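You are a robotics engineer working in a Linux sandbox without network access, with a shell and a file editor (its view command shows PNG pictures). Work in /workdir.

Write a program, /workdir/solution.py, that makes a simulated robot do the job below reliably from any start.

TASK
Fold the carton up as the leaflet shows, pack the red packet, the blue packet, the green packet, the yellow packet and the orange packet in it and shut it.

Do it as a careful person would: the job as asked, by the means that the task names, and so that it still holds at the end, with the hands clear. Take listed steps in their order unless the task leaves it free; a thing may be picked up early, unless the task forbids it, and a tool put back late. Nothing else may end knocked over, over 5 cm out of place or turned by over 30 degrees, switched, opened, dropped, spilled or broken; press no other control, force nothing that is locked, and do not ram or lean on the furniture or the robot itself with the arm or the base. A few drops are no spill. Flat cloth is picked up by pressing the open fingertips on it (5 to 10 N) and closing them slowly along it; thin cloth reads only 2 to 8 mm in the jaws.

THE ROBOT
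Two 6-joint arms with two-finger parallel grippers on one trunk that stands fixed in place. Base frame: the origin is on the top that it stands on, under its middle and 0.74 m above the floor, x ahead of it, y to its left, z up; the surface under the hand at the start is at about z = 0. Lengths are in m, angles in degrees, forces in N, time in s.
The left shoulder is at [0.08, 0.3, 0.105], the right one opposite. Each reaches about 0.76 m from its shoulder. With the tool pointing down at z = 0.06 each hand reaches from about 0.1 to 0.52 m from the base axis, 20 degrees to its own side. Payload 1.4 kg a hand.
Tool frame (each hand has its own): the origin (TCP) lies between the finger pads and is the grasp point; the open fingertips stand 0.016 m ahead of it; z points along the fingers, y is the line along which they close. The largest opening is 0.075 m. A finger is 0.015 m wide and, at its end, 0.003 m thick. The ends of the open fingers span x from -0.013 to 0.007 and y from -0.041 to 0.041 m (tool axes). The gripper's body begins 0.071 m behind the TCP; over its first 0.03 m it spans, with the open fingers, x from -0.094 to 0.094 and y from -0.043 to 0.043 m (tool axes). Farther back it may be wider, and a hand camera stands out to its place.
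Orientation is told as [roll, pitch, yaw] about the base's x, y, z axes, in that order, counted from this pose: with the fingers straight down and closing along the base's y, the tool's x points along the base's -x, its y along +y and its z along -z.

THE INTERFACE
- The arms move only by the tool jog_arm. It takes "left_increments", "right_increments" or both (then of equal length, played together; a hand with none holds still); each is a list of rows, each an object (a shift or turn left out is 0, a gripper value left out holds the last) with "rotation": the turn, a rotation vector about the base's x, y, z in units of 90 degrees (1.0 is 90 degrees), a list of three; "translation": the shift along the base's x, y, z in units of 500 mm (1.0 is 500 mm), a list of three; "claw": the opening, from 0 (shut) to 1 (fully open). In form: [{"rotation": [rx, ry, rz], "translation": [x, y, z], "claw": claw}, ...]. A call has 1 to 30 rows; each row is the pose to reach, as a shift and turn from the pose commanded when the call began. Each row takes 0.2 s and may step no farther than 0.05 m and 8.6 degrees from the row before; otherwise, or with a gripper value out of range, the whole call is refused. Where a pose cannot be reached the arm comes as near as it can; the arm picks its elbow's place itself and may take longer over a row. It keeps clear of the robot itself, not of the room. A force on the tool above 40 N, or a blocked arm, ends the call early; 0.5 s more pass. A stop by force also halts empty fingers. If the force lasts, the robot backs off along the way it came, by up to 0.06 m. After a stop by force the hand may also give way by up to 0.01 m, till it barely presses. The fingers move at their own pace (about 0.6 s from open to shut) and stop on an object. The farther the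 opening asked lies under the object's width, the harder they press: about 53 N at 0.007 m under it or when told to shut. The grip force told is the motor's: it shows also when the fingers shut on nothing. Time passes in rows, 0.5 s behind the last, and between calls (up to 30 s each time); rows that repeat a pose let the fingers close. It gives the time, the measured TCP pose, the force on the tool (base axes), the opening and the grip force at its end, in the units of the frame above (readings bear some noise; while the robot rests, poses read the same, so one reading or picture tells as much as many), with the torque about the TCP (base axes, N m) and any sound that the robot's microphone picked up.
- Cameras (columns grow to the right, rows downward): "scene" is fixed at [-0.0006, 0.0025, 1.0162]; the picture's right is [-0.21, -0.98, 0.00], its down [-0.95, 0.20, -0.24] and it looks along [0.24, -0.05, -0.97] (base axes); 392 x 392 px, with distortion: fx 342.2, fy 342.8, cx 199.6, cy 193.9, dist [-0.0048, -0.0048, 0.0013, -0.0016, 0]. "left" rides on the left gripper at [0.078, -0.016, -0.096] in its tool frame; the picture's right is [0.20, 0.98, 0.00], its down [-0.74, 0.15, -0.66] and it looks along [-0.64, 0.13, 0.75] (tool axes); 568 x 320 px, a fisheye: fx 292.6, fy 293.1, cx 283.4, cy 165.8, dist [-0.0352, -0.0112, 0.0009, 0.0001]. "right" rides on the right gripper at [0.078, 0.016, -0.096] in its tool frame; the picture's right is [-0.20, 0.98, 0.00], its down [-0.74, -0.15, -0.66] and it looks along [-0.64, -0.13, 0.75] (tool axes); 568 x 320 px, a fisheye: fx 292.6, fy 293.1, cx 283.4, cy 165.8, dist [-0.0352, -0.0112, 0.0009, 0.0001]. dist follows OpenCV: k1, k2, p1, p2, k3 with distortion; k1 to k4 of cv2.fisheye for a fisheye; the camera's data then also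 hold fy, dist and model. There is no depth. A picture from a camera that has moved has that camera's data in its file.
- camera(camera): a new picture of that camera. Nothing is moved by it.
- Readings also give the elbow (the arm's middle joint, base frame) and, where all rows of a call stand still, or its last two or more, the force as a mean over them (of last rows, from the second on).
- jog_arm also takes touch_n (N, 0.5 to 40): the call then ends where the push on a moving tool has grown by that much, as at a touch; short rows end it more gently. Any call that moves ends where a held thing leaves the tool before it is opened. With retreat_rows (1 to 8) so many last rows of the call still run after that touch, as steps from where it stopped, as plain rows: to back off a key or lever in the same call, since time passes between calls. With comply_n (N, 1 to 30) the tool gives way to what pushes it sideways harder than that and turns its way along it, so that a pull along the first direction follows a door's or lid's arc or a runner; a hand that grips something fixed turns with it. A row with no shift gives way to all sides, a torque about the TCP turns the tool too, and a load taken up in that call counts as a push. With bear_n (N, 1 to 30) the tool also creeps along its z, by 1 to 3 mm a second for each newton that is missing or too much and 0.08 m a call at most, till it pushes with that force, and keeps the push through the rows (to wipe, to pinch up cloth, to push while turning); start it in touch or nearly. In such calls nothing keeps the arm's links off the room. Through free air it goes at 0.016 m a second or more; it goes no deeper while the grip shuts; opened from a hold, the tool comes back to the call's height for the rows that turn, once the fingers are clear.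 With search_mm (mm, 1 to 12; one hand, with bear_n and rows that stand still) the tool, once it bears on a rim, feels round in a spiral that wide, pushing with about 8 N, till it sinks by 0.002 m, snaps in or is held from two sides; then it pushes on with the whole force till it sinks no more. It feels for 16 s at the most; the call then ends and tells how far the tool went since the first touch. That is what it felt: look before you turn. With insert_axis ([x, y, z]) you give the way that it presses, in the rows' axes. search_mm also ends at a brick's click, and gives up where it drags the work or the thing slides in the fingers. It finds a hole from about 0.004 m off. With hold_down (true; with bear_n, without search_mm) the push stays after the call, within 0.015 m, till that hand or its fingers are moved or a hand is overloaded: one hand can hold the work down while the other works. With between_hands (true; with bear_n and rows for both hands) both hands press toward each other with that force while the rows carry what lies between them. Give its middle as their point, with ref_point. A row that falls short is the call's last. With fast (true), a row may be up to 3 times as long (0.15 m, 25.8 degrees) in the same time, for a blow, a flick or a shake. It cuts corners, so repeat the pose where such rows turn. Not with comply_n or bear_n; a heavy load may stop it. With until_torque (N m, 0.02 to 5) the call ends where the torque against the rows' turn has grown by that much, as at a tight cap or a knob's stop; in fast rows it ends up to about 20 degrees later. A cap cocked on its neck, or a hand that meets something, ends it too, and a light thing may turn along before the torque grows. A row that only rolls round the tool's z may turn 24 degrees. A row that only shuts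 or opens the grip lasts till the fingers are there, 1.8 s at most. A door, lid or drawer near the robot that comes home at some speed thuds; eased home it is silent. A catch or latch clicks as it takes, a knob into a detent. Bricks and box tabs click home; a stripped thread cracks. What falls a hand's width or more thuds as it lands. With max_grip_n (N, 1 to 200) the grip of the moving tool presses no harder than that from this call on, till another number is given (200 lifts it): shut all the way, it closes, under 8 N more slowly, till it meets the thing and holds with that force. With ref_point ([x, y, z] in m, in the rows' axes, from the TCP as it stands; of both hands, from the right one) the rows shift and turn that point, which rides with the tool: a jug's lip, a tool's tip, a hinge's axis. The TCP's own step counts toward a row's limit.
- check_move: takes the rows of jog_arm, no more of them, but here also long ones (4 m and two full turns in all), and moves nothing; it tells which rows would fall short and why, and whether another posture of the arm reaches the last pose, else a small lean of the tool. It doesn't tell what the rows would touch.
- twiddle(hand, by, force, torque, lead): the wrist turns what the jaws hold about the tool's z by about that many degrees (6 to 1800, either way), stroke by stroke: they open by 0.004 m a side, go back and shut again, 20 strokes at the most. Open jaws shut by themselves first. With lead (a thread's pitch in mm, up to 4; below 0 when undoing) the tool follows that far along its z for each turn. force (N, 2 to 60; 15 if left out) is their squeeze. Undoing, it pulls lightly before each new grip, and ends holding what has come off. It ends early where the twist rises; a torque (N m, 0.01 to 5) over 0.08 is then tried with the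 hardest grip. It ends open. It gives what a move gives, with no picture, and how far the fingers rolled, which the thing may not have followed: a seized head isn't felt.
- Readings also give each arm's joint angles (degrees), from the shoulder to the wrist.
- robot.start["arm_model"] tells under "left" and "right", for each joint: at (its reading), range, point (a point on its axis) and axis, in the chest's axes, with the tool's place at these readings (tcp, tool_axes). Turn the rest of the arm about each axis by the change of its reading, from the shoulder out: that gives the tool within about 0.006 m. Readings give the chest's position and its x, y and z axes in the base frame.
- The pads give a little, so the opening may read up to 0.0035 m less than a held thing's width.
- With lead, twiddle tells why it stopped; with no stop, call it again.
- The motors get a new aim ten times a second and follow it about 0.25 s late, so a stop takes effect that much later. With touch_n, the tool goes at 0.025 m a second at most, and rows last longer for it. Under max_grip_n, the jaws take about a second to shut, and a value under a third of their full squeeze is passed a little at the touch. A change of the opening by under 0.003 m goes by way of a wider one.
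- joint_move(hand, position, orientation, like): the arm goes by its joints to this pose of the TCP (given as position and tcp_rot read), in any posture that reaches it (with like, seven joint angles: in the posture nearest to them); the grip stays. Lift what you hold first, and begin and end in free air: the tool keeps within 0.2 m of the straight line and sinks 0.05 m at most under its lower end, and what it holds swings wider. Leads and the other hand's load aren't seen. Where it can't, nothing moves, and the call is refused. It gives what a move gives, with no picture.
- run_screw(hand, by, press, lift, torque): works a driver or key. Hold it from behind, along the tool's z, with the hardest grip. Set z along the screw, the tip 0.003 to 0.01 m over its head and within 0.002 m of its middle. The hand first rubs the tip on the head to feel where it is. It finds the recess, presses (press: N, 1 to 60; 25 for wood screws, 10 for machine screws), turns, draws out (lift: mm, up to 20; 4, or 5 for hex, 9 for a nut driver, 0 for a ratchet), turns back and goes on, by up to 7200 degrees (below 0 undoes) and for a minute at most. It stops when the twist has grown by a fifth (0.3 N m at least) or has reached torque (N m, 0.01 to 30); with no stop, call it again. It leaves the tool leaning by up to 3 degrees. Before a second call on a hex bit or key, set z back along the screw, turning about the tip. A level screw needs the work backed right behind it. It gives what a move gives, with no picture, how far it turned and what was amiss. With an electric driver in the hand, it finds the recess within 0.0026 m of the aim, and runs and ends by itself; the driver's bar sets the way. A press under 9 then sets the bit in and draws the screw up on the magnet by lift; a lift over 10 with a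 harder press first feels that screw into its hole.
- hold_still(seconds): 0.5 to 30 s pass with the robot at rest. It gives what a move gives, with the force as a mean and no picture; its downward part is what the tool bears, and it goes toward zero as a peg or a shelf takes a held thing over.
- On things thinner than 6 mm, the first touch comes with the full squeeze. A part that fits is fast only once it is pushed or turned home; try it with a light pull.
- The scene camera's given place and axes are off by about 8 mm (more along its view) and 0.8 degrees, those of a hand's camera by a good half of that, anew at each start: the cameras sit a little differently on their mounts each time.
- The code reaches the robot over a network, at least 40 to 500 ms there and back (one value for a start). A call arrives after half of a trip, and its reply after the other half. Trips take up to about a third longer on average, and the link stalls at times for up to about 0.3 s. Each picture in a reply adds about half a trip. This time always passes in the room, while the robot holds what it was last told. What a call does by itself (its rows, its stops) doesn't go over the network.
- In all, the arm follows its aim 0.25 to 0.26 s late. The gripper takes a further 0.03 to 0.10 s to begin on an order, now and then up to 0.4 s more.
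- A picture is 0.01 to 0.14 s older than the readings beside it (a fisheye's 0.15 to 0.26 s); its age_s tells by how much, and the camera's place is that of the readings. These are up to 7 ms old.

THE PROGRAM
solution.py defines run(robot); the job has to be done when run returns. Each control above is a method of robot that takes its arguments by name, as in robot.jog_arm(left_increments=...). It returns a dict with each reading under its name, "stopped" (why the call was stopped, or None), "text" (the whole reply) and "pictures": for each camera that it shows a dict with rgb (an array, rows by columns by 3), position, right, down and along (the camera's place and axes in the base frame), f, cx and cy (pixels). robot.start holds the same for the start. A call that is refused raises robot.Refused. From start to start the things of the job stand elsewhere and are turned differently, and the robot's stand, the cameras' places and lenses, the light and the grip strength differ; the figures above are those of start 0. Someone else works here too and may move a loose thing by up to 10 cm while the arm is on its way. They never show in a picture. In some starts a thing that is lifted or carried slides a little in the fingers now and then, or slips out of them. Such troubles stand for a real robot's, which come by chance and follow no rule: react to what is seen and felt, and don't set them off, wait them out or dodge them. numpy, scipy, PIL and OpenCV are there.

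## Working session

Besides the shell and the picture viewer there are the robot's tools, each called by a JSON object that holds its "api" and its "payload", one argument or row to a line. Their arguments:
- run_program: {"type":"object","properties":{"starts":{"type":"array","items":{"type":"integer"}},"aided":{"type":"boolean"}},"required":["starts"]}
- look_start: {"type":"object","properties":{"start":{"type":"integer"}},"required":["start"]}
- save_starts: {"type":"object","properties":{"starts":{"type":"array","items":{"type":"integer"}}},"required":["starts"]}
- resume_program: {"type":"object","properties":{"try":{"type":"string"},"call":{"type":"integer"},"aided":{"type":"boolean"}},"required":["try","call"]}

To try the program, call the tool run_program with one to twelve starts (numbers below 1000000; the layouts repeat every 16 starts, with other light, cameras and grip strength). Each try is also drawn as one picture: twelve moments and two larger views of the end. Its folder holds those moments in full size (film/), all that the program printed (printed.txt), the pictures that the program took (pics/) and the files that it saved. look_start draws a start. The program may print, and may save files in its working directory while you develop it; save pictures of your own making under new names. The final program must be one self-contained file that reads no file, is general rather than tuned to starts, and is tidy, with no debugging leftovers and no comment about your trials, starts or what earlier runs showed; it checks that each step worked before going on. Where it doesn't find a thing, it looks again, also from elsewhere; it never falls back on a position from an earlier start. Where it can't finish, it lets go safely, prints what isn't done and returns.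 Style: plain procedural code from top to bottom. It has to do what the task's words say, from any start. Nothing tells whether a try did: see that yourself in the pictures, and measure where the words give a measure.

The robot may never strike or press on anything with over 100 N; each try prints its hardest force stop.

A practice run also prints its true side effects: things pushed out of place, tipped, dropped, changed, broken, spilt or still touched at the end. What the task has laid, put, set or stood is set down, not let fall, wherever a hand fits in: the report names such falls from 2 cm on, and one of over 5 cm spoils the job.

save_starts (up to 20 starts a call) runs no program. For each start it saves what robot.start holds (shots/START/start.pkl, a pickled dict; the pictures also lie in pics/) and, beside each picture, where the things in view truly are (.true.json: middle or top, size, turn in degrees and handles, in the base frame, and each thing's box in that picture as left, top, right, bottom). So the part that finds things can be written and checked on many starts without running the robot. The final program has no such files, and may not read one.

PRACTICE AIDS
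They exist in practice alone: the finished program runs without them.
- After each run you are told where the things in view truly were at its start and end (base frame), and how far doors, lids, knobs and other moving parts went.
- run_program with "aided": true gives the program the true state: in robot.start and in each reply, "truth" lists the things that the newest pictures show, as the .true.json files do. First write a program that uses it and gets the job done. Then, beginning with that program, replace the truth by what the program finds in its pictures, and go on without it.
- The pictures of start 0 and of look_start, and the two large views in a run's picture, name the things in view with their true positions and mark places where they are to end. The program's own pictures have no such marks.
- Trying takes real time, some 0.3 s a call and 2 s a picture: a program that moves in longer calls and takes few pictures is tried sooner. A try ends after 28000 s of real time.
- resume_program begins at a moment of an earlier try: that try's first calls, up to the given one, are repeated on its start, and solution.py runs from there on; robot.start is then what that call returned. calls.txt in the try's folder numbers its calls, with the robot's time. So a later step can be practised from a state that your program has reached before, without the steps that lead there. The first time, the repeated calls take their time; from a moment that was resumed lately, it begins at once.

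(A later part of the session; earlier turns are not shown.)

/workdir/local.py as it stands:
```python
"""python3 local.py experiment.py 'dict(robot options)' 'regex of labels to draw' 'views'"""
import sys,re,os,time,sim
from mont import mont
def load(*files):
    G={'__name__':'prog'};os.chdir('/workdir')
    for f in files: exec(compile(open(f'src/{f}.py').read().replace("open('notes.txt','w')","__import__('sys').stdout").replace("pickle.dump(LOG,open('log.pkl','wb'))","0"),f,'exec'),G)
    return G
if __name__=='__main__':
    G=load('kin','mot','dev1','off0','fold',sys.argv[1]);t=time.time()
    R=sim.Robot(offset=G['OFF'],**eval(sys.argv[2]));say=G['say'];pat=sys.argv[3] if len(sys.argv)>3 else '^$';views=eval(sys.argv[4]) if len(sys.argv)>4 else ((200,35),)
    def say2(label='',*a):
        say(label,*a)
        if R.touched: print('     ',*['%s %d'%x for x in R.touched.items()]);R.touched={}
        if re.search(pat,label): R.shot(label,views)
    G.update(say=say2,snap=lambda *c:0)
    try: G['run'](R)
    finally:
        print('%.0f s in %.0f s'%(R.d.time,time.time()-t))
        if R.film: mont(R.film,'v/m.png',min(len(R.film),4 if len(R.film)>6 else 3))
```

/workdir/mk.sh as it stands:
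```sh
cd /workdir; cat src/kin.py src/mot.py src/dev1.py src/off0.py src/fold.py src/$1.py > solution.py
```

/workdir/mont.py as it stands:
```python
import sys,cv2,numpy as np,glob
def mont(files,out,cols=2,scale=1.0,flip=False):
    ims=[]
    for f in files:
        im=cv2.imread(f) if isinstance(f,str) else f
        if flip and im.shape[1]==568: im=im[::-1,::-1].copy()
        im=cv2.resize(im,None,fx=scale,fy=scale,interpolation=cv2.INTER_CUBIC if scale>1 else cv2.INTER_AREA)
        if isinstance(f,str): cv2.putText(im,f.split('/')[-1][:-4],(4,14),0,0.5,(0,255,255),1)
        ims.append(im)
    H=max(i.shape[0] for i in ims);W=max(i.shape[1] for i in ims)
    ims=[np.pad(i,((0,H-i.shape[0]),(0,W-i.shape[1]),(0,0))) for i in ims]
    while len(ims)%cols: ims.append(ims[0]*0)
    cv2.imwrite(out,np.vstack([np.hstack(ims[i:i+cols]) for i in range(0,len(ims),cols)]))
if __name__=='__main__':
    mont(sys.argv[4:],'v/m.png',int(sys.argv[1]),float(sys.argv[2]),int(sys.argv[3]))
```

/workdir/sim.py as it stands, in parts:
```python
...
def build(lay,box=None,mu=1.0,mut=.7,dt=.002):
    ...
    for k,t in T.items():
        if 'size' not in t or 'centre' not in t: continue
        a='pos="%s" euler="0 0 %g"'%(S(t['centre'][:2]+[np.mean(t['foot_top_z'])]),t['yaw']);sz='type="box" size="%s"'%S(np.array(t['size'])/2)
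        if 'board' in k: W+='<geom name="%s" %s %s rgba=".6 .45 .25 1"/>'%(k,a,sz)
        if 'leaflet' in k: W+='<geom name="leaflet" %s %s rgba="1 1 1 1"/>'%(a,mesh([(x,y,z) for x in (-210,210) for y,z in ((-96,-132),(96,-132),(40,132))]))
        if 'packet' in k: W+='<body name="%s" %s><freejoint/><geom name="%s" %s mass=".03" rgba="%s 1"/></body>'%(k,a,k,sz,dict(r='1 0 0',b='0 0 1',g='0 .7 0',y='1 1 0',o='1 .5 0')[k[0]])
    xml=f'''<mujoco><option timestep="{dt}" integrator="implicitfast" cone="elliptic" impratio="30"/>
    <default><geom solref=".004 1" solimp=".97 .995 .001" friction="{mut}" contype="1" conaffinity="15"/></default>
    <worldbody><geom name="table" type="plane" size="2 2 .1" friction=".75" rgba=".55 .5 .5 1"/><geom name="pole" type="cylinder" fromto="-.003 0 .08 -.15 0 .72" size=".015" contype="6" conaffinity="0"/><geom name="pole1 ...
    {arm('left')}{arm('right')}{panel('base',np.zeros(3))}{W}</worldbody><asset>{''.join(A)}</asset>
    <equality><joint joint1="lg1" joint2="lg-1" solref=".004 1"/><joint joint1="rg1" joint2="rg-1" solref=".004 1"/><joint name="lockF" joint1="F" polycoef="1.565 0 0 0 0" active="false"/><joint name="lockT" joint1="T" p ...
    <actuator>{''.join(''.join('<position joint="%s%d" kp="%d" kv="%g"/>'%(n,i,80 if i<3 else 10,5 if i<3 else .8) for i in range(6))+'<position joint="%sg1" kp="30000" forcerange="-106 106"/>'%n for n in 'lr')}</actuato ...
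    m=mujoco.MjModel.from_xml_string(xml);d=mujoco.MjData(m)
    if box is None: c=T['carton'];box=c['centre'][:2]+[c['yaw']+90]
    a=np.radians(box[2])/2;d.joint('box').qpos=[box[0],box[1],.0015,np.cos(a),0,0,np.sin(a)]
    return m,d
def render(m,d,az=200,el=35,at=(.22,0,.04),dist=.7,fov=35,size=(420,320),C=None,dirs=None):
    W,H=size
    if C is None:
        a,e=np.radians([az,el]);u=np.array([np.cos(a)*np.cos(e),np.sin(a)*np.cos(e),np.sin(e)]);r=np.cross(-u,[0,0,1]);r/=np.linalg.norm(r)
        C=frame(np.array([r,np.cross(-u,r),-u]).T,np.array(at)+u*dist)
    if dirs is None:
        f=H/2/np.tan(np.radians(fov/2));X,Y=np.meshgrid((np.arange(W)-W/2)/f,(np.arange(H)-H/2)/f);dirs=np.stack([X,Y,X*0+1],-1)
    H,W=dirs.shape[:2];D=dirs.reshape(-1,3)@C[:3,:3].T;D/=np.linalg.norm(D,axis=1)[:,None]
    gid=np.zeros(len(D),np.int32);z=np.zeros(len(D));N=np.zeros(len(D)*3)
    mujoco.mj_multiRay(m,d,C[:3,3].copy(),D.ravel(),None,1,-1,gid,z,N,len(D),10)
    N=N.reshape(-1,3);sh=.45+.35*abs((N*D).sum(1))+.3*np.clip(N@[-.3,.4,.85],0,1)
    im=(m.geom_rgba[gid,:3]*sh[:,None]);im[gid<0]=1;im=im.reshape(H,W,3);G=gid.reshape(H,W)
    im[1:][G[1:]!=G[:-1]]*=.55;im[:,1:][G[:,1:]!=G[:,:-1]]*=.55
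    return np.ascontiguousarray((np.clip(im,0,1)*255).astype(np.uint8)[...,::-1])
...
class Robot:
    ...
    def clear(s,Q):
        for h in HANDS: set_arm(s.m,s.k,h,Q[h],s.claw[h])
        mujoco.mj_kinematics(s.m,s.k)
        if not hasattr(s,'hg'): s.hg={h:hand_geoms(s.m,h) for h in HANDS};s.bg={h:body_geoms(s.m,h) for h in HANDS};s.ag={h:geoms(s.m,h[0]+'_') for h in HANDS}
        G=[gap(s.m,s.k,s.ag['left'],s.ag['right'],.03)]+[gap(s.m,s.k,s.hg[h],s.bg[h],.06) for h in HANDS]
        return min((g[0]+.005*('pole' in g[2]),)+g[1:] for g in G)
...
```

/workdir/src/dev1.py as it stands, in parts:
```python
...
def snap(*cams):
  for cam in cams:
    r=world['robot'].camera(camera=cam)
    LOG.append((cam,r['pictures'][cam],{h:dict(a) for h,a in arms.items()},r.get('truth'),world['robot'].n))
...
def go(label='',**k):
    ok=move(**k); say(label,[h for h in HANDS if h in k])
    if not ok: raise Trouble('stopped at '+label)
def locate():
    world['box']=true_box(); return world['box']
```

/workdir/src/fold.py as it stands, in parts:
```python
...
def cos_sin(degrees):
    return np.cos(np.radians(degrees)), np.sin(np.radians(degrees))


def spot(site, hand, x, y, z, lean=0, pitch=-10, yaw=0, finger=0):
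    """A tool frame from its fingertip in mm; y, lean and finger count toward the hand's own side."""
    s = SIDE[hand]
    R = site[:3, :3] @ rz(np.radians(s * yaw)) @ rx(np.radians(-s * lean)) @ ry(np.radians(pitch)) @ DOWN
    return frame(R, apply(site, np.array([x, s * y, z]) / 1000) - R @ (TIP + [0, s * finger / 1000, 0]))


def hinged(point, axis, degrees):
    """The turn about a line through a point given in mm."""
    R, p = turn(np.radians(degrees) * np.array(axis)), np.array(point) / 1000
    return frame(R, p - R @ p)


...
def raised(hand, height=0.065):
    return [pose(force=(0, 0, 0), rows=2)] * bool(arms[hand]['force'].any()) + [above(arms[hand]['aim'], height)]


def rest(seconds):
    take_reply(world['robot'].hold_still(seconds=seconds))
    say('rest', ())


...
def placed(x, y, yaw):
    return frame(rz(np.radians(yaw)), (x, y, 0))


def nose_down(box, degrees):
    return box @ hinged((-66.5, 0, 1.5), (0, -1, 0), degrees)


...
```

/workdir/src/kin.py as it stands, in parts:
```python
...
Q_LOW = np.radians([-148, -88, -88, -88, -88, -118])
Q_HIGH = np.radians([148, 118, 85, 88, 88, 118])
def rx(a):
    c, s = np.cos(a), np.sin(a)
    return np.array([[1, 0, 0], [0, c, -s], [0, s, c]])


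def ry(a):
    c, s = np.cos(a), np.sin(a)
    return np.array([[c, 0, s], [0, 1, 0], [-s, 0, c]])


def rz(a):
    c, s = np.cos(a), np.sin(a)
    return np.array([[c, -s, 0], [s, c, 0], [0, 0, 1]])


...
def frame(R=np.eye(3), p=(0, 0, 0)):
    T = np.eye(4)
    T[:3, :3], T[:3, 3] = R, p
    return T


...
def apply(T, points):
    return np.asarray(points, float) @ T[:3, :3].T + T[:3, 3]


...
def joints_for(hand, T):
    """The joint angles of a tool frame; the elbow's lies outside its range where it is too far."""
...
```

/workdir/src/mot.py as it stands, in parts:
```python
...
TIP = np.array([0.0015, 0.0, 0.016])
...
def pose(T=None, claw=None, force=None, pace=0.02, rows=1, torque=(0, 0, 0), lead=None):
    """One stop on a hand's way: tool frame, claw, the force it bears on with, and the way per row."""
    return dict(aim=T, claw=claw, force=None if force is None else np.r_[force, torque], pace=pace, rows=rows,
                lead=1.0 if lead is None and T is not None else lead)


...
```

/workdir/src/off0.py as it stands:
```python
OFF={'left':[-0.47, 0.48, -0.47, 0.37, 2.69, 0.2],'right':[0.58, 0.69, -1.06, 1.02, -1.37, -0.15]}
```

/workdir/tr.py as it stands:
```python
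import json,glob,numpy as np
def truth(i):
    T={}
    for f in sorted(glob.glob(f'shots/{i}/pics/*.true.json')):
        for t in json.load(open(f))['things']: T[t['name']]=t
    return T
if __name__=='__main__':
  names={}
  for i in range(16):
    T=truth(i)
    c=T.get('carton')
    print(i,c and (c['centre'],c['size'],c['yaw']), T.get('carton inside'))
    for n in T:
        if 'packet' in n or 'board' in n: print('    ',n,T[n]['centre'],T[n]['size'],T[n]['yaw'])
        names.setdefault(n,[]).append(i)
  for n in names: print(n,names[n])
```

```bash
cd /workdir && for r in 007 008 009 010 011 012; do echo "--- $r"; (cat runs/${r}_start0/notes.txt 2>/dev/null || cat runs/${r}_start0/printed.txt) | grep -v '^\.' | cut -c1-210 | tail -12; done; echo; cut -c1-170 runs/028_start0/notes.txt | head -40
```

```text
--- 007
5 dragged box [0.214, -0.042, 0.002] -9.0 0  | l [ -8.6 116.6   8.2] e[ 3.7 -0.5  3.2] f[ 2 -2  4] w0 | r [  45.3 -113.3    5.3] e[-9.  -6.   2.3] f[-5 -2  5] w60
6 up box [0.214, -0.042, 0.002] -9.0 0  | l [ -8.  115.5  45.1] e[ 4.2 -1.6  3.1] f[ 1  1 -2] w0 | r [  53.1 -102.4   42.4] e[0.4 3.5 2.4] f[ 0  0 -2] w60
8 above box [0.214, -0.042, 0.002] -9.0 0  | l [ -0.9 120.   26.7] e[-0.8  0.6 -2.1] f[ 0 -1  2] w75 | r [ 28.6 -60.5  12.5] e[-1.5 -0.3  0.5] f[3 1 0] w0
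11 settled box [0.214, -0.042, 0.002] -9.0 0  | l [ -2.3 119.2  30. ] e[-2.4 -0.   1.2] f[ 1  0 -2] w75 | r [ 30.4 -60.   13.6] e[ 0.4 -0.   1.6] f[ 0  2 -3] w0
12 down box [0.214, -0.042, 0.002] -9.0 0  | l [ -3.  119.7  20.3] e[-2.9  0.6  0.1] f[0 3 8] w75 | r [ 25.7 -65.7   5.7] e[-5.2 -4.9  0.7] f[-2 -1 22] w0
15 in box [0.214, -0.042, 0.002] -9.0 0  | l [  4.4 106.9  21.2] e[ 4.  -2.8  1. ] f[-2  6  1] w75 | r [ 25.7 -65.7   5.6] e[-5.2 -4.9  0.6] f[-2 -2 22] w0
17 arc 10 box [0.214, -0.042, 0.002] -9.0 0  | l [  7.5 104.3  29.9] e[ 6.7 -5.2  1.8] f[ 0  0 -2] w75 | r [ 25.7 -65.8   5.6] e[-5.2 -5.   0.6] f[-1 -2 23] w0
18 arc 20 box [0.214, -0.042, 0.002] -9.0 0  | l [  6.9 102.2  37.4] e[ 6.2 -5.1  1.7] f[ 1  1 -2] w75 | r [ 25.7 -65.8   5.4] e[-5.2 -5.   0.4] f[-2  0 22] w0
19 arc 35 box [0.214, -0.042, 0.002] -9.0 0  | l [ 5.4 96.2 46.4] e[ 4.6 -5.5  0.3] f[ 0  2 -3] w75 | r [ 25.7 -65.7   5.4] e[-5.2 -4.9  0.4] f[-2 -3 23] w0
20 arc 50 box [0.214, -0.042, 0.002] -9.0 0  | l [ 2.2 89.8 54. ] e[ 1.7 -3.4 -0.8] f[ 2 -1 -3] w75 | r [ 25.7 -65.7   5.5] e[-5.2 -4.9  0.5] f[-1 -2 22] w0
23 off box [0.214, -0.042, 0.002] -9.0 0  | l [ -1.7 127.8  48.3] e[-1.6  0.5 -0.5] f[ 3 -2 -1] w75 | r [ 25.7 -65.7   5.4] e[-5.2 -4.9  0.4] f[-1  0 22] w0
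24 still box [0.214, -0.042, 0.002] -9.0 0  | l [ -2.3 128.2  48.1] e[-2.1  1.  -0.6] f[ 2 -2 -1] w75 | r [ 25.6 -65.6   5.2] e[-5.2 -4.9  0.2] f[-3 -2 24] w0
--- 008
5 in -8 6 box [0.214, -0.042, 0.002] -9.0 0  | l [  2.2 100.4   6.1] e[ 1.5 -4.2 -0.2] f[-3  7  2] w75 | r [ 26.1 -65.4   7.2] e[0.2 0.5 2.2] f[ 0  1 15] w0
6 arc 5 box [0.214, -0.042, 0.002] -9.0 0 LS=4 | l [  2.4 100.   10.1] e[ 1.7 -4.5 -0.6] f[ 0  6 -4] w75 | r [ 26.1 -65.4   7.2] e[0.2 0.5 2.2] f[ 0  0 15] w0
7 arc 12 box [0.214, -0.042, 0.002] -9.0 0 LS=7 | l [  2.5 100.   13. ] e[ 1.9 -3.7 -3.1] f[ 1  6 -6] w75 | r [ 26.1 -65.4   7.2] e[0.2 0.5 2.2] f[ 0  1 16] w0
8 arc 25 box [0.214, -0.042, 0.003] -9.0 1 LS=10 RS=1 | l [ 2.4 99.6 19.6] e[ 2.3 -0.9 -6.1] f[ 0  6 -5] w75 | r [ 26.  -65.5   7.6] e[0.1 0.5 2.6] f[ 0  1 16] w0
--- 009
   ! 4 jog_arm right hand out of reach, approached as far as the arm can: row 8 (row 8: the arm would meet the robot's body; short by 0.005 m and 1.0 degrees)
7 in box [0.219, -0.033, 0.002] -8.0 0  | l [-1.9 99.6  4.8] e[ 0.6  4.8 -1.4] f[-2 10  2] w75 | r [ 26.2 -23.8  10.6] e[0.4 0.1 0.3] f[-1 -3  5] w0
8 arc 12 box [0.22, -0.035, 0.002] -8.0 0 LS=8 | l [-2.4 99.5 12.4] e[ 1.3  3.7 -2.2] f[ 1  7 -4] w75 | r [ 25.8 -22.1  10.5] e[ 1.3 -0.1  0.2] f[-1 -4  4] w0
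9 arc 25 box [0.22, -0.036, 0.002] -8.0 0  | l [11.4 65.2 35.1] e[ 10.7 -29.9  10.9] f[ 1  1 -2] w75 | r [ 26.3 -21.5  10.8] e[ 1.8 -0.7  0.5] f[ 0 -2  2] w0
10 arc 40 box [0.22, -0.036, 0.002] -8.0 0  | l [13.1 55.8 43.9] e[ 12.  -33.2   9.8] f[-1  1 -2] w75 | r [ 26.2 -21.5  10.8] e[ 1.7 -0.6  0.5] f[ 0 -2  2] w0
11 arc 55 box [0.22, -0.036, 0.002] -8.0 0  | l [ 7.8 50.3 46.7] e[  7.4 -29.4   4.6] f[-3  4 -1] w75 | r [ 26.2 -21.5  10.8] e[ 1.7 -0.6  0.5] f[ 1 -2  2] w0
12 90 box [0.22, -0.036, 0.002] -8.0 0  | l [ 6.4 45.3 45.1] e[  9.1 -10.1   6.9] f[-2  8  2] w75 | r [ 26.1 -21.6  10.7] e[ 1.6 -0.7  0.4] f[ 0 -3  1] w0
15 off box [0.22, -0.036, 0.002] -8.0 0  | l [  3.1 101.1  35.3] e[ 5.5 -5.8 -3. ] f[ 2 -3  0] w75 | r [ 26.1 -21.5  10.8] e[ 1.6 -0.6  0.5] f[ 0 -2  3] w0
16 still box [0.22, -0.036, 0.002] -8.0 0  | l [  2.9 101.4  35.3] e[ 5.3 -5.5 -3. ] f[ 3 -3  0] w75 | r [ 26.2 -21.4  10.8] e[ 1.7 -0.5  0.5] f[ 0 -2  3] w0
17 still box [0.22, -0.036, 0.002] -8.0 0  | l [  2.5 101.8  35.1] e[ 5.  -5.  -3.2] f[ 1 -3  0] w75 | r [ 26.1 -21.3  10.8] e[ 1.6 -0.4  0.5] f[-1 -2  2] w0
18 still box [0.22, -0.036, 0.002] -8.0 0  | l [  1.6 102.6  35.2] e[ 4.2 -4.1 -3.1] f[ 1 -1  0] w75 | r [ 26.  -21.1  10.8] e[ 1.6 -0.2  0.5] f[-1  0  2] w0
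--- 010
5 in box [0.214, -0.042, 0.002] -9.0 0  | l [ -3.5 100.5   6.4] e[ 1.8 -4.3 -0.6] f[-4  9  4] w75 | r [ 32.6 -32.1   1.1] e[ -9.2 -10.8  -3.9] f[-1 -3 27] w0
6 rocked box [0.214, -0.042, 0.002] -9.0 0 LS=1 | l [-6.4 99.  12.8] e[-1.9 -4.2  3.6] f[2 3 2] w75 | r [ 32.6 -32.1   1.1] e[ -9.2 -10.8  -3.9] f[-2 -2 26] w0
8 rolled box [0.214, -0.042, 0.001] -9.0 0 LS=2 | l [ -5.5 106.   27.7] e[-0.5 -1.   2.5] f[1 2 2] w75 | r [ 32.6 -32.1   1.1] e[ -9.2 -10.8  -3.9] f[-2 -4 28] w0
10 arc 25 box [0.214, -0.042, 0.002] -9.0 0 LS=8 | l [ -5.2 105.6  32.5] e[ 0.3  2.2 -2.6] f[ 2  4 -5] w75 | r [ 32.7 -32.1   1.1] e[ -9.1 -10.8  -3.9] f[-3 -3 27] w0
11 arc 45 box [0.214, -0.042, 0.002] -9.0 0 LS=20 | l [ -5.4 102.8  40.6] e[ 1.2  8.4 -7.4] f[ 1  7 -5] w75 | r [ 32.7 -32.1   1.1] e[ -9.1 -10.8  -3.9] f[-2 -2 27] w0
12 arc 65 box [0.214, -0.042, 0.002] -9.0 0 LS=23 | l [ -4.9 100.5  41.4] e[  3.3  18.7 -15.5] f[ 1  9 -4] w75 | r [ 32.7 -32.    1.1] e[ -9.1 -10.7  -3.9] f[-3 -4 27] w0
   ! 13 jog_arm left hand out of reach, approached as far as the arm can: row 4 (row 4: the arm would meet the other arm; short by 0.01 m and 7.0 degrees)
--- 011
3 still box [0.214, -0.042, 0.002] -9.0 0 LS=6 | l [ -5.1 102.9  40.2] e[-0.   0.1 -0. ] f[0 0 0] w75 | r [ 34.8 -27.6   7.9] e[-0.   0.1  0.2] f[-1 -2  5] w0
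4 free box [0.214, -0.042, 0.002] -9.0 0 LS=6 | l [ -1.  133.   43.8] e[-1.1 -0.3 -2. ] f[-1 -1  2] w75 | r [  7.7 -79.2   6.9] e[-2.9 -3.8  1.9] f[-1  0 18] w0
   ! 5 jog_arm stops so far: 1, the hardest at 40 N
   ! 5 jog_arm stopped in row 5 (left hand): the force on the tool passed its limit at 40 N (the readings are from after the stop); the commanded pose is now the measured one
   ! 6 joint_move stops so far: 1, the hardest at 40 N
--- 012
3 still box [0.214, -0.042, 0.002] -9.0 0 LS=6 | l [ -1.4 132.8  43.7] e[0. 0. 0.] f[0 0 0] w75 | r [  8.3 -78.7   8.1] e[-0.   0.1  0.1] f[-1 -1  4] w0
4 free box [0.214, -0.042, 0.002] -9.0 0 LS=6 | l [ -0.7 121.5  36.1] e[-0.7  0.3 -0.4] f[-3  3 -1] w75 | r [  6.4 -79.    6.8] e[-4.2 -3.4  1.8] f[ 0  0 20] w0
5 in box [0.214, -0.042, 0.002] -9.0 0 LS=6 | l [ -0.8 120.4  23.9] e[ 1.1 12.1  0.4] f[-3 13 12] w75 | r [  6.4 -79.    6.8] e[-4.2 -3.4  1.8] f[ 0 -1 20] w0
6 arc 15 box [0.214, -0.042, 0.002] -9.0 0 LS=11 | l [  0.4 107.7  32.9] e[0.4 0.4 0.3] f[ 0  5 -3] w75 | r [  6.4 -79.    6.8] e[-4.2 -3.4  1.8] f[ 1  0 20] w0
7 arc 30 box [0.214, -0.042, 0.003] -9.0 1 LS=17 RS=1 | l [  0.5 106.   40.2] e[ 0.9  2.8 -2.8] f[ 2  6 -5] w75 | r [  6.4 -79.    6.9] e[-4.2 -3.4  1.9] f[ 0 -2 21] w0
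8 arc 45 box [0.214, -0.042, 0.004] -9.0 1 LS=19 RS=1 | l [  0.5 104.6  44. ] e[ 1.8  8.2 -8. ] f[ 1  8 -4] w75 | r [  6.4 -79.1   7. ] e[-4.2 -3.5  2. ] f[-1 -3 21] w0
9 arc 55 box [0.214, -0.042, 0.005] -9.0 2 B=1 LS=22 RS=2 | l [  0.6 102.7  47.1] e[ 2.6 12.  -9.6] f[ 1  8 -4] w75 | r [  6.4 -79.1   7. ] e[-4.2 -3.5  2. ] f[ 0 -2 21] w0

3  box=221,-42,2,-8,0 LB=-2 LF=-2 LS=74 RB=-7 RF=-7 RS=84 | l -16,48,5 e-1,3,0 f2,-1,10 w0 | r 1,-87,65 e1,0,0 f0,0,-3 w75
4 ear0 | r -101,-126,14 e-2,0,1 f0,1,2 w0
5 ear1 RF=22 RS=95 | r -86,-91,24 e3,-13,-5 f-4,-1,4 w0
6 ear2 box=227,-39,2,-5,0 | r -81,-99,21 e-29,-24,-9 f-11,-4,5 w0
7 rest
8 ear3 box=228,-39,2,-5,0 RF=10 RS=85 | r -91,-73,66 e2,2,1 f0,-2,-2 w0
9 ear0 | r 82,-136,14 e-1,0,1 f0,1,2 w0
10 ear1 RB=-5 RS=101 | r 66,-93,28 e-4,-10,-1 f5,-2,1 w0
11 ear2 box=225,-39,2,-6,0 RF=9 RS=85 | r 29,-100,19 e-13,-20,-11 f2,0,1 w0
12 rest
13 ear3 box=227,-38,2,-5,0 | r 66,-79,64 e2,0,-1 f-3,-1,-1 w0
14  | l -16,37,70 e2,-4,5 f0,1,-2 w0
15  | l 0,82,48 e0,-1,0 f0,2,1 w75 | r -18,-49,5 e-3,-4,0 f0,0,14 w0
16 on LB=-11 LF=-11 LS=140 | l -2,35,37 e-2,0,1 f-2,9,9 w75
17 rest LB=-18 LF=-18 LS=143
18 off LB=-6 LF=-6 LS=84 | l 0,50,76 e0,0,1 f-1,-1,-1 w75
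19 ear0 | l -101,127,14 e-2,1,0 f1,1,3 w0
20 ear1 LF=25 LS=95 | l -91,86,27 e-2,8,-2 f-3,1,4 w0
21 ear2 box=231,-40,2,-7,0 | l -86,94,25 e-36,21,-6 f-12,3,6 w0
22 rest box=232,-40,2,-8,0 LF=26 LS=94
23 ear3 box=233,-41,2,-8,0 LF=12 LS=84 | l -91,73,64 e2,-1,-1 f2,0,-2 w0
24 ear0 | l 84,136,11 e0,1,-2 f0,0,1 w0
25 ear1 LB=-3 LS=99 | l 67,94,27 e-3,13,-2 f7,3,1 w0
26 ear2 box=228,-39,2,-6,0 LS=95 RS=84 | l 41,98,20 e-6,21,-10 f3,0,0 w0
27 rest LS=90
28 ear3 box=231,-41,2,-8,0 I=1 LS=84 | l 62,79,62 e-3,1,-3 f-3,1,-1 w0
29  | r -13,-42,67 e4,2,2 f1,0,-3 w0
30  LF=11 | l -1,274,102 e-2,0,2 f2,-2,2 w0 | r 63,-184,99 e-2,-2,-1 f-3,1,-3 w0
```

```bash
cd /workdir && cat > t21.py <<'EOF'
import sim,local,itertools,mujoco
import numpy as np
G=local.load('kin','mot','dev1','off0','fold');globals().update({k:v for k,v in G.items() if k[0]!='_'})
R=sim.Robot()
def lid(box,B,L): return box@hinged((66.6,0,1.5),(0,-1,0),B)@hinged((111.6,0,1.5),(0,-1,0),L)
def wing(box,B,L,side,a,pitch,s=197,w=112):
    W=lid(box,B,L)@hinged((173,side*91.9,1.5),(side,0,0),a)
    # tool z along -x of panel; wide side (-x tool) along +side*y
    Rt=np.array([[0,-side,0],[0,0,0],[-1,0,0]],float);Rt[1]=np.cross(Rt[2],Rt[0]);Rt=W[:3,:3]@Rt.T@ry(np.radians(pitch))
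    return frame(Rt,apply(W,np.array([s,side*w,1.5])/1000)-Rt@TIP)
res=[]
for x0,y0,yaw,(B,L),pitch in itertools.product((.24,.28,.32),(-.02,.03),(-105,-90,-75,-60),((50,0),(50,20),(50,40)),(0,-10)):
    box=placed(x0,y0,yaw);site=box@frame(rz(np.pi/2))
    ql=joints_for('left',spot(site,'left',0,0,4,35,-10))
    out=[]
    for side in (1,-1):
        room=[];cl=[]
        for a in (15,40,70,100,130,155):
            T=wing(box,B,L,side,a,pitch);q=joints_for('right',T);m=np.degrees(np.minimum(q-Q_LOW,Q_HIGH-q));room.append((round(m.min()),int(m.argmin())+1,a))
            R.claw={'left':0,'right':.1};c=R.clear({'left':ql,'right':q});cl.append((round(c[0]*1000),*c[1:],a))
        out+=[min(room),min(cl)]
    res.append((min(out[0][0],out[2][0],out[1][0]-15,out[3][0]-15),x0,y0,yaw,B,L,pitch,out))
for r in sorted(res,key=lambda r:-r[0])[:14]: print(r)
print()
for r in res:
    if r[1:4]==(.28,.03,-90) : print(r)
EOF
python3 t21.py
```

```text
(15, 0.24, 0.03, -105, 50, 0, 0, [(15, 6, 155), (30, '', '', 15), (31, 3, 15), (30, '', '', 15)])
(15, 0.24, 0.03, -105, 50, 20, 0, [(24, 4, 40), (30, '', '', 15), (28, 4, 15), (30, '', '', 15)])
(15, 0.24, 0.03, -105, 50, 20, -10, [(16, 6, 155), (30, '', '', 15), (31, 4, 15), (30, '', '', 15)])
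(15, 0.28, 0.03, -105, 50, 20, 0, [(18, 6, 155), (30, '', '', 15), (28, 4, 100), (30, '', '', 15)])
(14, 0.24, -0.02, -105, 50, 20, 0, [(14, 6, 155), (30, '', '', 15), (23, 4, 15), (30, '', '', 15)])
(13, 0.32, 0.03, -105, 50, 20, 0, [(13, 6, 155), (30, '', '', 15), (28, 4, 100), (30, '', '', 15)])
(10, 0.28, 0.03, -105, 50, 0, 0, [(10, 6, 155), (30, '', '', 15), (30, 3, 15), (30, '', '', 15)])
(10, 0.28, 0.03, -105, 50, 20, -10, [(10, 6, 155), (30, '', '', 15), (30, 4, 15), (30, '', '', 15)])
(9, 0.28, -0.02, -105, 50, 20, 0, [(9, 6, 155), (30, '', '', 15), (24, 4, 15), (30, '', '', 15)])
(7, 0.24, -0.02, -105, 50, 40, -10, [(7, 4, 155), (30, '', '', 15), (11, 4, 15), (30, '', '', 15)])
(7, 0.24, 0.03, -105, 50, 40, -10, [(7, 4, 155), (30, '', '', 15), (12, 4, 15), (30, '', '', 15)])
(6, 0.24, -0.02, -105, 50, 40, 0, [(6, 4, 40), (22, 'l_j518', 'r_root9', 100), (9, 4, 15), (30, '', '', 15)])
(6, 0.32, 0.03, -105, 50, 0, 0, [(6, 6, 155), (30, '', '', 15), (30, 3, 15), (30, '', '', 15)])
(6, 0.32, 0.03, -105, 50, 20, -10, [(6, 6, 155), (30, '', '', 15), (30, 4, 15), (30, '', '', 15)])

(-14, 0.28, 0.03, -90, 50, 0, 0, [(-14, 6, 155), (30, '', '', 15), (10, 6, 15), (30, '', '', 15)])
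(-26, 0.28, 0.03, -90, 50, 0, -10, [(-26, 6, 155), (30, '', '', 15), (-9, 6, 15), (30, '', '', 15)])
(-2, 0.28, 0.03, -90, 50, 20, 0, [(-2, 6, 155), (30, '', '', 15), (22, 6, 15), (30, '', '', 15)])
(-9, 0.28, 0.03, -90, 50, 20, -10, [(-9, 6, 155), (30, '', '', 15), (11, 6, 15), (30, '', '', 15)])
(-15, 0.28, 0.03, -90, 50, 40, 0, [(-15, 4, 40), (18, 'l_j518', 'r_root9', 100), (8, 4, 100), (30, '', '', 15)])
(-1, 0.28, 0.03, -90, 50, 40, -10, [(-1, 4, 155), (30, '', '', 15), (7, 4, 15), (30, '', '', 15)])
```

```bash
cd /workdir && cat > src/lid.py <<'EOF'


def facing(box):
    """The carton's frame as the hands work on it from its front (left hand) and its back (right hand)."""
    return box @ frame(rz(np.pi / 2))


def lid_frame(box, wall, lid=0):
    return box @ hinged((66.6, 0, 1.5), (0, -1, 0), wall) @ hinged((111.6, 0, 1.5), (0, -1, 0), lid)


def on_lid(wall, lid, along, off=0):
    """y and z of a point on the lid, seen from the side; off counts outward."""
    way = lambda degrees: np.array(cos_sin(degrees))
    return (66.6, 1.5) + 45 * way(wall) + along * way(wall + lid) + off * way(wall + lid - 90)


def at_front(box, z=22):
    return spot(facing(box), 'left', -10, 63, z, 0, -15)


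def raise_back(box, goal):
    """Tip the tray by its front wall, catch the lid on a finger and push the back wall up against the ears."""
    behind = lambda site, y, z, lean: spot(facing(site), 'right', 0, y, z, lean, -15, finger=37.5)
    tipped = nose_down(goal, 20)
    go('take', left=[pose(at_front(box, 65), 0.5), pose(at_front(box)), pose(claw=0.07, rows=3), pose(rows=2)])
    go('tip', left=[pose(at_front(nose_down(box, 20))), pose(at_front(tipped))], right=pose(behind(tipped, 300, -10, 72), 1, pace=0.04))
    go('under', right=pose(behind(tipped, 222, -22, 72)))
    go('lower', left=pose(at_front(goal), force=(0, 0, -3), rows=5), right=pose(behind(goal, *on_lid(35, 0, 105), 55)))
    go('raise', right=[pose(behind(goal, *on_lid(wall, lid, 100, 2), lean)) for wall, lid, lean in ((55, 0, 52), (72, 0, 48), (90, 0, 45), (90, 18, 45))])
    rest(3)
    go('back', right=[pose(behind(goal, *on_lid(wall, 0, along, 2), 45)) for wall, along in ((80, 100), (60, 105), (42, 115), (42, 185))])


def fold_wing(box, side, wall=52):
    """Take a wing (side 1 the carton's left, -1 its right) loosely between the fingers and twist it in."""
    def at(angle, along=197, askew=0):
        wing = lid_frame(box, wall) @ hinged((173, side * 91.9, 1.5), (side, 0, 0), angle)
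        R = wing[:3, :3] @ rx(np.radians(side * askew)) @ np.array([[0, 0, -1], [-side, 0, 0], [0, side, 0]])
        return frame(R, apply(wing, np.array([along, side * 115, 1.5]) / 1000) - R @ TIP)

    go('wing0', right=[pose(at(0, 290, 60), 0.7, pace=0.04), pose(at(0, 250, 15)), pose(at(0, askew=15))])
    go('wing1', right=[pose(at(15), 0.06, rows=4)] + [pose(at(a)) for a in range(30, 91, 15)])
    go('wing2', right=[pose(at(a)) for a in range(100, 161, 15)])
    rest(3)
    go('wing3', right=[pose(at(a)) for a in (140, 120, 97)] + [pose(claw=0.3, rows=2), pose(at(95, 290))])


def fold_flap(box, wall=52):
    def at(wall, bend, out=12):
        y, z = on_lid(wall, 0, 123) + out * np.array(cos_sin(wall + bend))
        return spot(facing(box), 'right', -10, y, z, 90 - wall - bend, -20)

    go('flap0', right=[pose(at(wall, 0, 55), 0.8), pose(at(wall, 0))])
    go('flap1', right=[pose(claw=0.06, rows=4)] + [pose(at(wall - 20 * k, 85 * k)) for k in np.linspace(0.2, 1, 5)])
    rest(3)
    go('flap2', right=[pose(at(wall - 10, 60)), pose(at(wall - 4, 48)), pose(claw=0.6, rows=3), pose(at(wall - 4, 30, 55))])
EOF
cat > src/e16.py <<'EOF'
def main():
    go(left=[pose(claw=.4,rows=2)]+raised('left')+[pose(at_front(locate(),70))],right=raised('right',.08)+[pose(spot(np.eye(4),'right',300,330,130,20,-15))],options={'max_grip_n':200})
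    raise_back(locate(),placed(.25,.02,-103))
    fold_wing(locate(),-1);fold_wing(locate(),1);fold_flap(locate())
    snap('right','scene')
EOF
sed -i 's#src/fold.py src#src/fold.py src/lid.py src#' mk.sh; sed -i "s/'off0','fold',sys/'off0','fold','lid',sys/" local.py
python3 local.py e16 "dict(box=(.233,-.03,-91),fold=dict(LS=86,RS=86,RF=88,RB=88,LF=88,LB=88,F=89,T=80,I=99),mu=1.2)" 'under|lower|raise|wing[012]|flap[01]' '((185,25),)'
```

```text
3  box=251,-15,3,-95,1 F=90 I=99 LB=88 LF=90 LS=89 L=-2 P=-1 RB=88 RF=90 RS=89 T=80 | l -57,-20,70 e0,0,0 f-12,-6,-3 w30 | r 309,76,130 e0,0,0 f1,10,5 w75
4 take box=251,-15,2,-95,0 I=100 | l -64,-10,22 e-1,0,0 f2,-2,7 w9
      l_tip:F 18 l_tip:I 14 l_fin:I 15 l_fin:F 14
   ! 5 jog_arm NEAR -3 r_cam25 r_up14
5 tip box=271,-19,30,-99,16 B=-30 F=88 I=97 P=15 T=73 | l -66,-12,34 e40,20,13 f29,15,-7 w14 | r 223,-45,146 e0,0,0 f1,8,5 w75
      l_tip:F 52 l_fin:F 10 l_tip:I 32 l_fin:I 32
   ! 6 jog_arm NEAR 2 r_cam25 r_up14
6 under box=275,-18,32,-100,16 B=-32 I=96 | r 156,-41,108 e0,0,0 f14,7,7 w75
      l_tip:F 47 l_tip:I 30 l_fin:I 31
7 lower box=275,-9,9,-100,5 B=-10 F=89 I=101 L=1 P=2 T=80 | l -65,-12,26 e22,25,4 f-5,-4,-3 w9 | r 144,-38,118 e0,0,0 f12,9,7 w75
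      l_tip:F 51 l_tip:I 32 l_fin:I 32 l_fin:F 14
   ! 8 jog_arm NEAR -8 l_j518 r_tip1
8 raise box=265,8,4,-102,2 B=-6 F=90 I=100 L=3 P=1 | r 3,-17,169 e0,0,0 f9,-1,-5 w75
      l_tip:F 17 l_fin:F 17 l_tip:I 13 l_fin:I 14
9 rest box=262,12,3,-102,1 B=-5 I=101
      l_tip:F 17 l_fin:F 17 l_tip:I 10 l_fin:I 10
   ! 10 jog_arm NEAR 3 l_j518 r_tip1
10 back box=260,14,2,-102,1 B=-3 | r 208,-15,180 e0,0,0 f-13,-5,-8 w75
      l_tip:F 17 l_fin:F 17 l_tip:I 10 l_fin:I 10
12 wing0 box=256,17,2,-102,1 B=-2 L=2 | r 149,-110,104 e0,0,0 f7,-7,6 w53
      l_tip:F 17 l_fin:F 17 l_tip:I 9 l_fin:I 9
13 wing1 box=254,18,2,-102,0 L=1 | r 131,-85,119 e0,0,0 f5,-6,-6 w5
      l_tip:F 17 l_fin:F 17 l_tip:I 9 l_fin:I 9
14 wing2 | r 143,-64,109 e0,0,0 f-7,3,5 w4
      l_tip:F 17 l_fin:F 17 l_tip:I 9 l_fin:I 9
15 rest box=254,19,2,-102,0
      l_tip:F 17 l_fin:F 17 l_tip:I 9 l_fin:I 9
16 wing3 box=253,19,2,-102,0 B=-1 | r 189,-82,192 e0,0,0 f-7,-8,-6 w22
      l_tip:F 17 l_fin:F 17 l_tip:I 9 l_fin:I 9
17 wing0 B=-2 | r 147,115,104 e0,0,0 f3,1,7 w52
      l_tip:F 17 l_fin:F 17 l_tip:I 9 l_fin:I 9
18 wing1 B=-1 | r 129,92,119 e0,0,0 f-2,11,6 w5
      l_tip:F 17 l_fin:F 17 l_tip:I 9 l_fin:I 9
19 wing2 | r 141,70,109 e0,0,0 f-6,5,6 w5
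      l_tip:F 17 l_fin:F 17 l_tip:I 9 l_fin:I 9
20 rest
      l_tip:F 17 l_fin:F 17 l_tip:I 9 l_fin:I 9
21 wing3 box=252,19,2,-102,0 | r 186,91,192 e0,0,0 f-3,-11,-10 w23
      l_tip:F 17 l_fin:F 17 l_tip:I 9 l_fin:I 9
22 flap0 | r 177,-10,143 e0,0,0 f6,9,8 w60
      l_tip:F 17 l_fin:F 17 l_tip:I 9 l_fin:I 9
23 flap1 B=-2 | r 204,-10,101 e0,0,0 f13,0,-5 w5
      l_tip:F 17 l_fin:F 17 l_tip:I 9 l_fin:I 9
24 rest box=252,20,2,-102,0
      l_tip:F 17 l_fin:F 17 l_tip:I 9 l_fin:I 9
25 flap2 B=-1 | r 191,-10,180 e0,0,0 f-8,-2,9 w45
      l_tip:F 17 l_fin:F 17 l_tip:I 9 l_fin:I 9
81 s in 29 s
```

View /workdir/v/m.png

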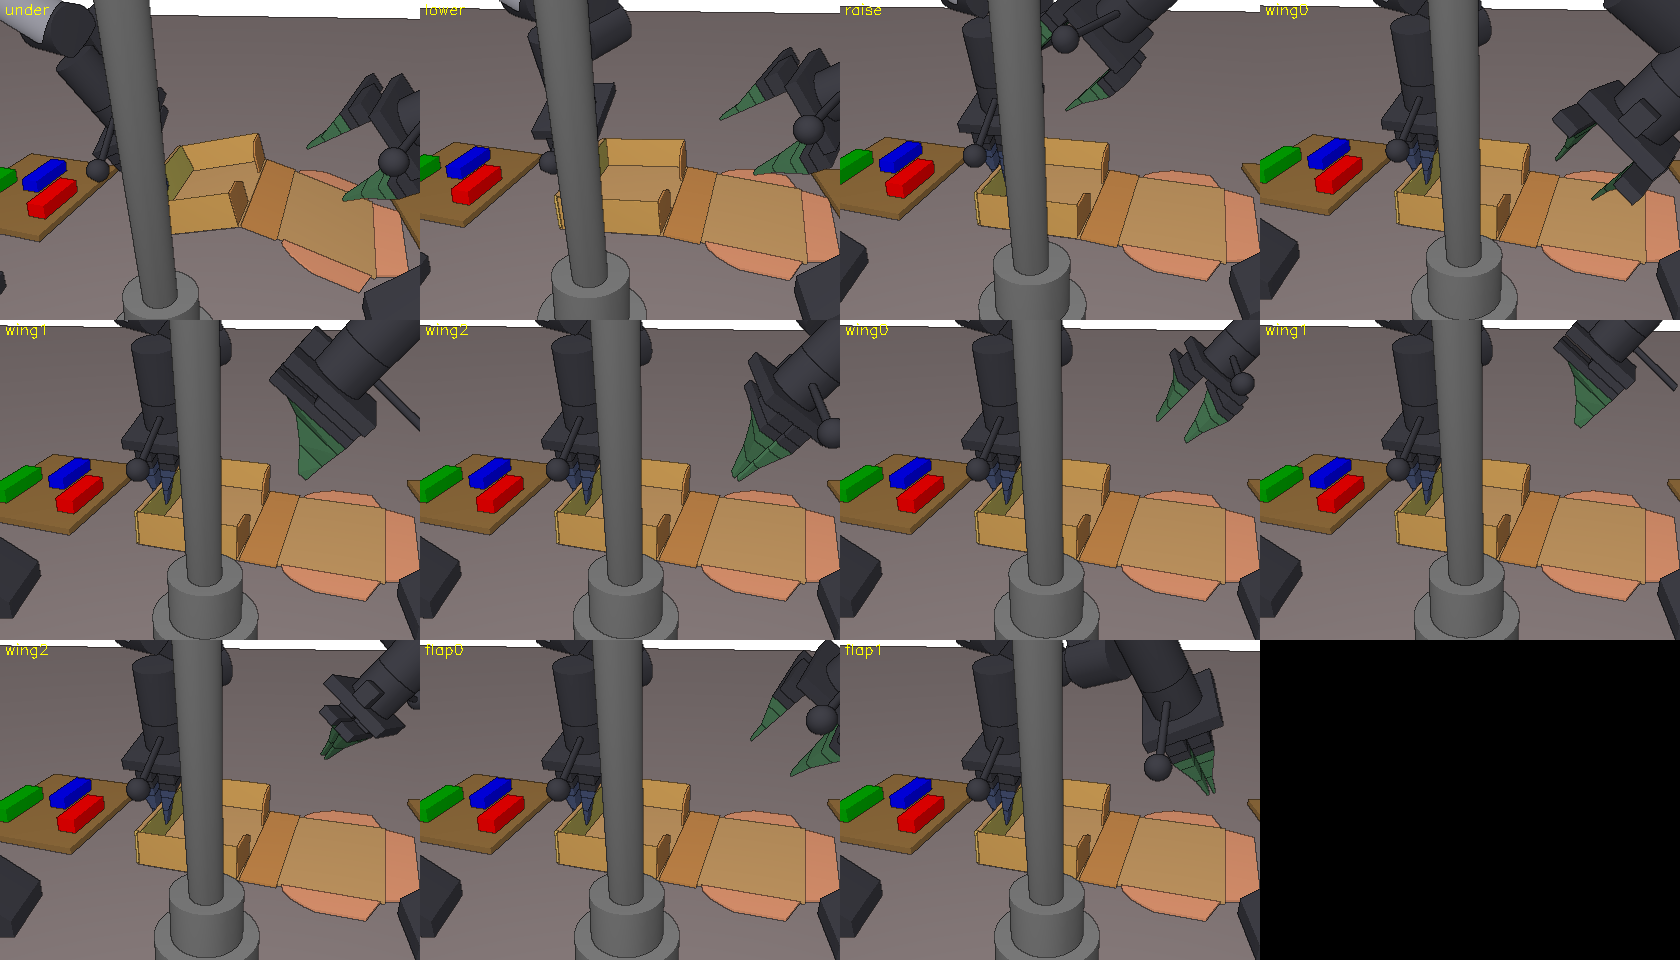

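```bash
cd /workdir && python3 - <<'EOF'
s=open('src/lid.py').read()
a=s.index('def at_front');b=s.index('def fold_wing')
s=s[:a]+'''def at_front(box, z=22):
    return spot(facing(box), 'left', 30, 63, z, 0, -12)


def raise_back(box, goal):
    """Tip the tray by its front wall, catch the lid on a finger and push the back wall up against the ears."""
    def behind(site, y, z, lean, gap=75):
        return pose(spot(facing(site), 'right', -10, y, z, lean, -5, finger=gap / 2), gap / 75)

    tipped = nose_down(goal, 22)
    go('take', left=[pose(at_front(box, 65), 0.5), pose(at_front(box)), pose(claw=0.07, rows=3), pose(rows=2)])
    go('tip', left=[pose(at_front(nose_down(box, 22))), pose(at_front(tipped))], right=behind(tipped, 290, -25, 62))
    go('under', right=behind(tipped, 228, -28, 62))
    go('lower', left=pose(at_front(goal), force=(0, 0, -3), rows=5), right=behind(goal, *on_lid(35, 0, 108), 58))
    go('raise', right=[behind(goal, *on_lid(wall, lid, 104, 2), lean, 50) for wall, lid, lean in ((55, 0, 52), (72, 0, 45), (90, 0, 38), (90, 14, 30))])
    rest(3)
    go('back', right=[behind(goal, *on_lid(wall, 0, along, 2), 45, 60) for wall, along in ((80, 104), (60, 105), (38, 115), (38, 180))])


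'''+s[b:]
s=s.replace('wall=52','wall=47')
open('src/lid.py','w').write(s)
s=open('sim.py').read()
s=s.replace('mujoco.mj_multiRay(m,d,C[:3,3].copy(),D.ravel(),None','mujoco.mj_multiRay(m,d,C[:3,3].copy(),D.ravel(),np.array([1,0,0,0,0,0],np.uint8)').replace('<geom name="pole" ','<geom name="pole" group="1" ')
open('sim.py','w').write(s)
s=open('local.py').read()
s=s.replace("if R.touched: print('     ',*['%s %d'%x for x in R.touched.items()]);R.touched={}","t=['%s %d'%x for x in R.touched.items() if not re.search(os.environ.get('MUTE','^$'),x[0])];R.touched={}\n        if t: print('     ',*t)")
open('local.py','w').write(s)
EOF
cat > src/e16.py <<'EOF'
def main():
    go(left=[pose(claw=.4,rows=2)]+raised('left')+[pose(at_front(locate(),70))],right=raised('right',.08)+[pose(spot(np.eye(4),'right',300,330,130,20,-15))],options={'max_grip_n':200})
    raise_back(locate(),placed(.25,.01,-86))
    go('turn',left=pose(at_front(placed(.25,.02,-102)),force=(0,0,-3),rows=4))
    fold_wing(locate(),-1);fold_wing(locate(),1);fold_flap(locate())
    snap('right','scene')
EOF
MUTE='l_...:[FI]$' python3 local.py e16 "dict(box=(.233,.01,-91),fold=dict(LS=86,RS=86,RF=88,RB=88,LF=88,LB=88,F=89,T=80,I=99,B=6),mu=1.2)" 'under|raise|wing[02]|flap[01]' '((165,30),)'
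```

```text
3  box=233,10,1,-91,0 B=2 F=90 I=99 LB=88 LF=90 LS=89 L=-2 RB=88 RF=90 RS=89 T=80 | l -63,30,70 e0,0,0 f-6,-2,2 w30 | r 339,73,130 e0,0,0 f2,10,5 w75
4 take I=100 | l -63,30,22 e0,0,0 f-1,1,7 w9
5 tip box=255,14,27,-86,21 F=89 | l -66,29,24 e1,5,2 f0,-3,4 w9 | r 249,-15,134 e0,0,0 f2,-1,5 w75
6 under box=257,14,27,-85,21 | r 192,-21,109 e0,0,0 f8,9,5 w75
7 lower box=255,8,3,-85,1 B=25 F=90 L=10 | l -63,30,22 e2,4,0 f-12,-6,0 w9 | r 171,-18,118 e2,0,-3 f-3,0,6 w75
      r_fin:P 1 r_tip:L 1
   ! 8 jog_arm NEAR -1 l_brk19 r_root4
8 raise box=254,11,2,-85,0 B=90 LB=90 L=12 RB=90 | r 27,-16,159 e5,-2,-1 f9,-9,-7 w50
      r_tip:L 2 r_root:l_j518 3
9 rest box=252,12,1,-85,0 L=10
      r_root:l_j518 4 r_tip:L 1
   ! 10 jog_arm NEAR 1 l_j518 r_root4
10 back box=250,11,1,-86,0 B=39 I=101 LB=88 L=0 RB=88 | r 225,-10,160 e0,0,0 f-10,-8,-6 w60
      r_root:l_j518 2 r_tip:L 1
11 turn box=248,23,1,-101,0 B=40 | l -63,30,21 e-3,-4,-1 f-6,-13,2 w9
   ! 12 jog_arm NEAR 18 r_cam25 r_up14
12 wing0 box=245,20,2,-103,0 B=39 F=89 I=100 | r 156,-107,97 e0,0,0 f10,-7,6 w52
   ! 13 jog_arm NEAR 14 r_cam25 r_sh13
13 wing1 box=248,19,2,-102,0 B=49 L=1 RW=86 | r 137,-94,112 e1,-4,-1 f5,-8,-6 w5
      r_tip:RW 3 r_fin:RW 1
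   ! 14 jog_arm NEAR 14 r_cam25 r_sh13
14 wing2 box=249,23,6,-105,3 B=43 F=90 I=101 L=-5 P=-12 RW=136 T=79 | r 158,-74,102 e4,-13,0 f-2,-1,6 w9
      r_tip:RW 36 r_root:P 2 r_fin:P 20 r_fin:RW 42 r_fin:L 39
15 rest box=251,24,7,-105,3 B=42 I=100 P=-9 RW=142 T=80
      r_tip:RW 64 r_fin:L 28 r_fin:P 14 r_fin:RW 43 r_root:P 0
   ! 16 jog_arm NEAR 17 r_cam25 r_sh13
16 wing3 box=254,17,4,-103,1 B=40 F=89 L=0 P=0 RW=84 | r 201,-90,181 e0,0,0 f-10,-10,-6 w22
      r_tip:RW 56 r_fin:L 16 r_fin:P 8 r_root:P 1 r_fin:RW 4
17 wing0 box=255,17,3,-103,0 | r 156,114,97 e0,0,0 f4,1,7 w52
18 wing1 box=255,16,3,-103,1 B=46 LW=85 | r 138,93,112 e0,2,0 f-1,11,5 w5
      r_tip:LW 4 r_fin:LW 1
TROUBLE the right arm does not reach there[  18.7  -30.3   48.7   45.5   35.4 -119.8]
57 s in 16 s
```

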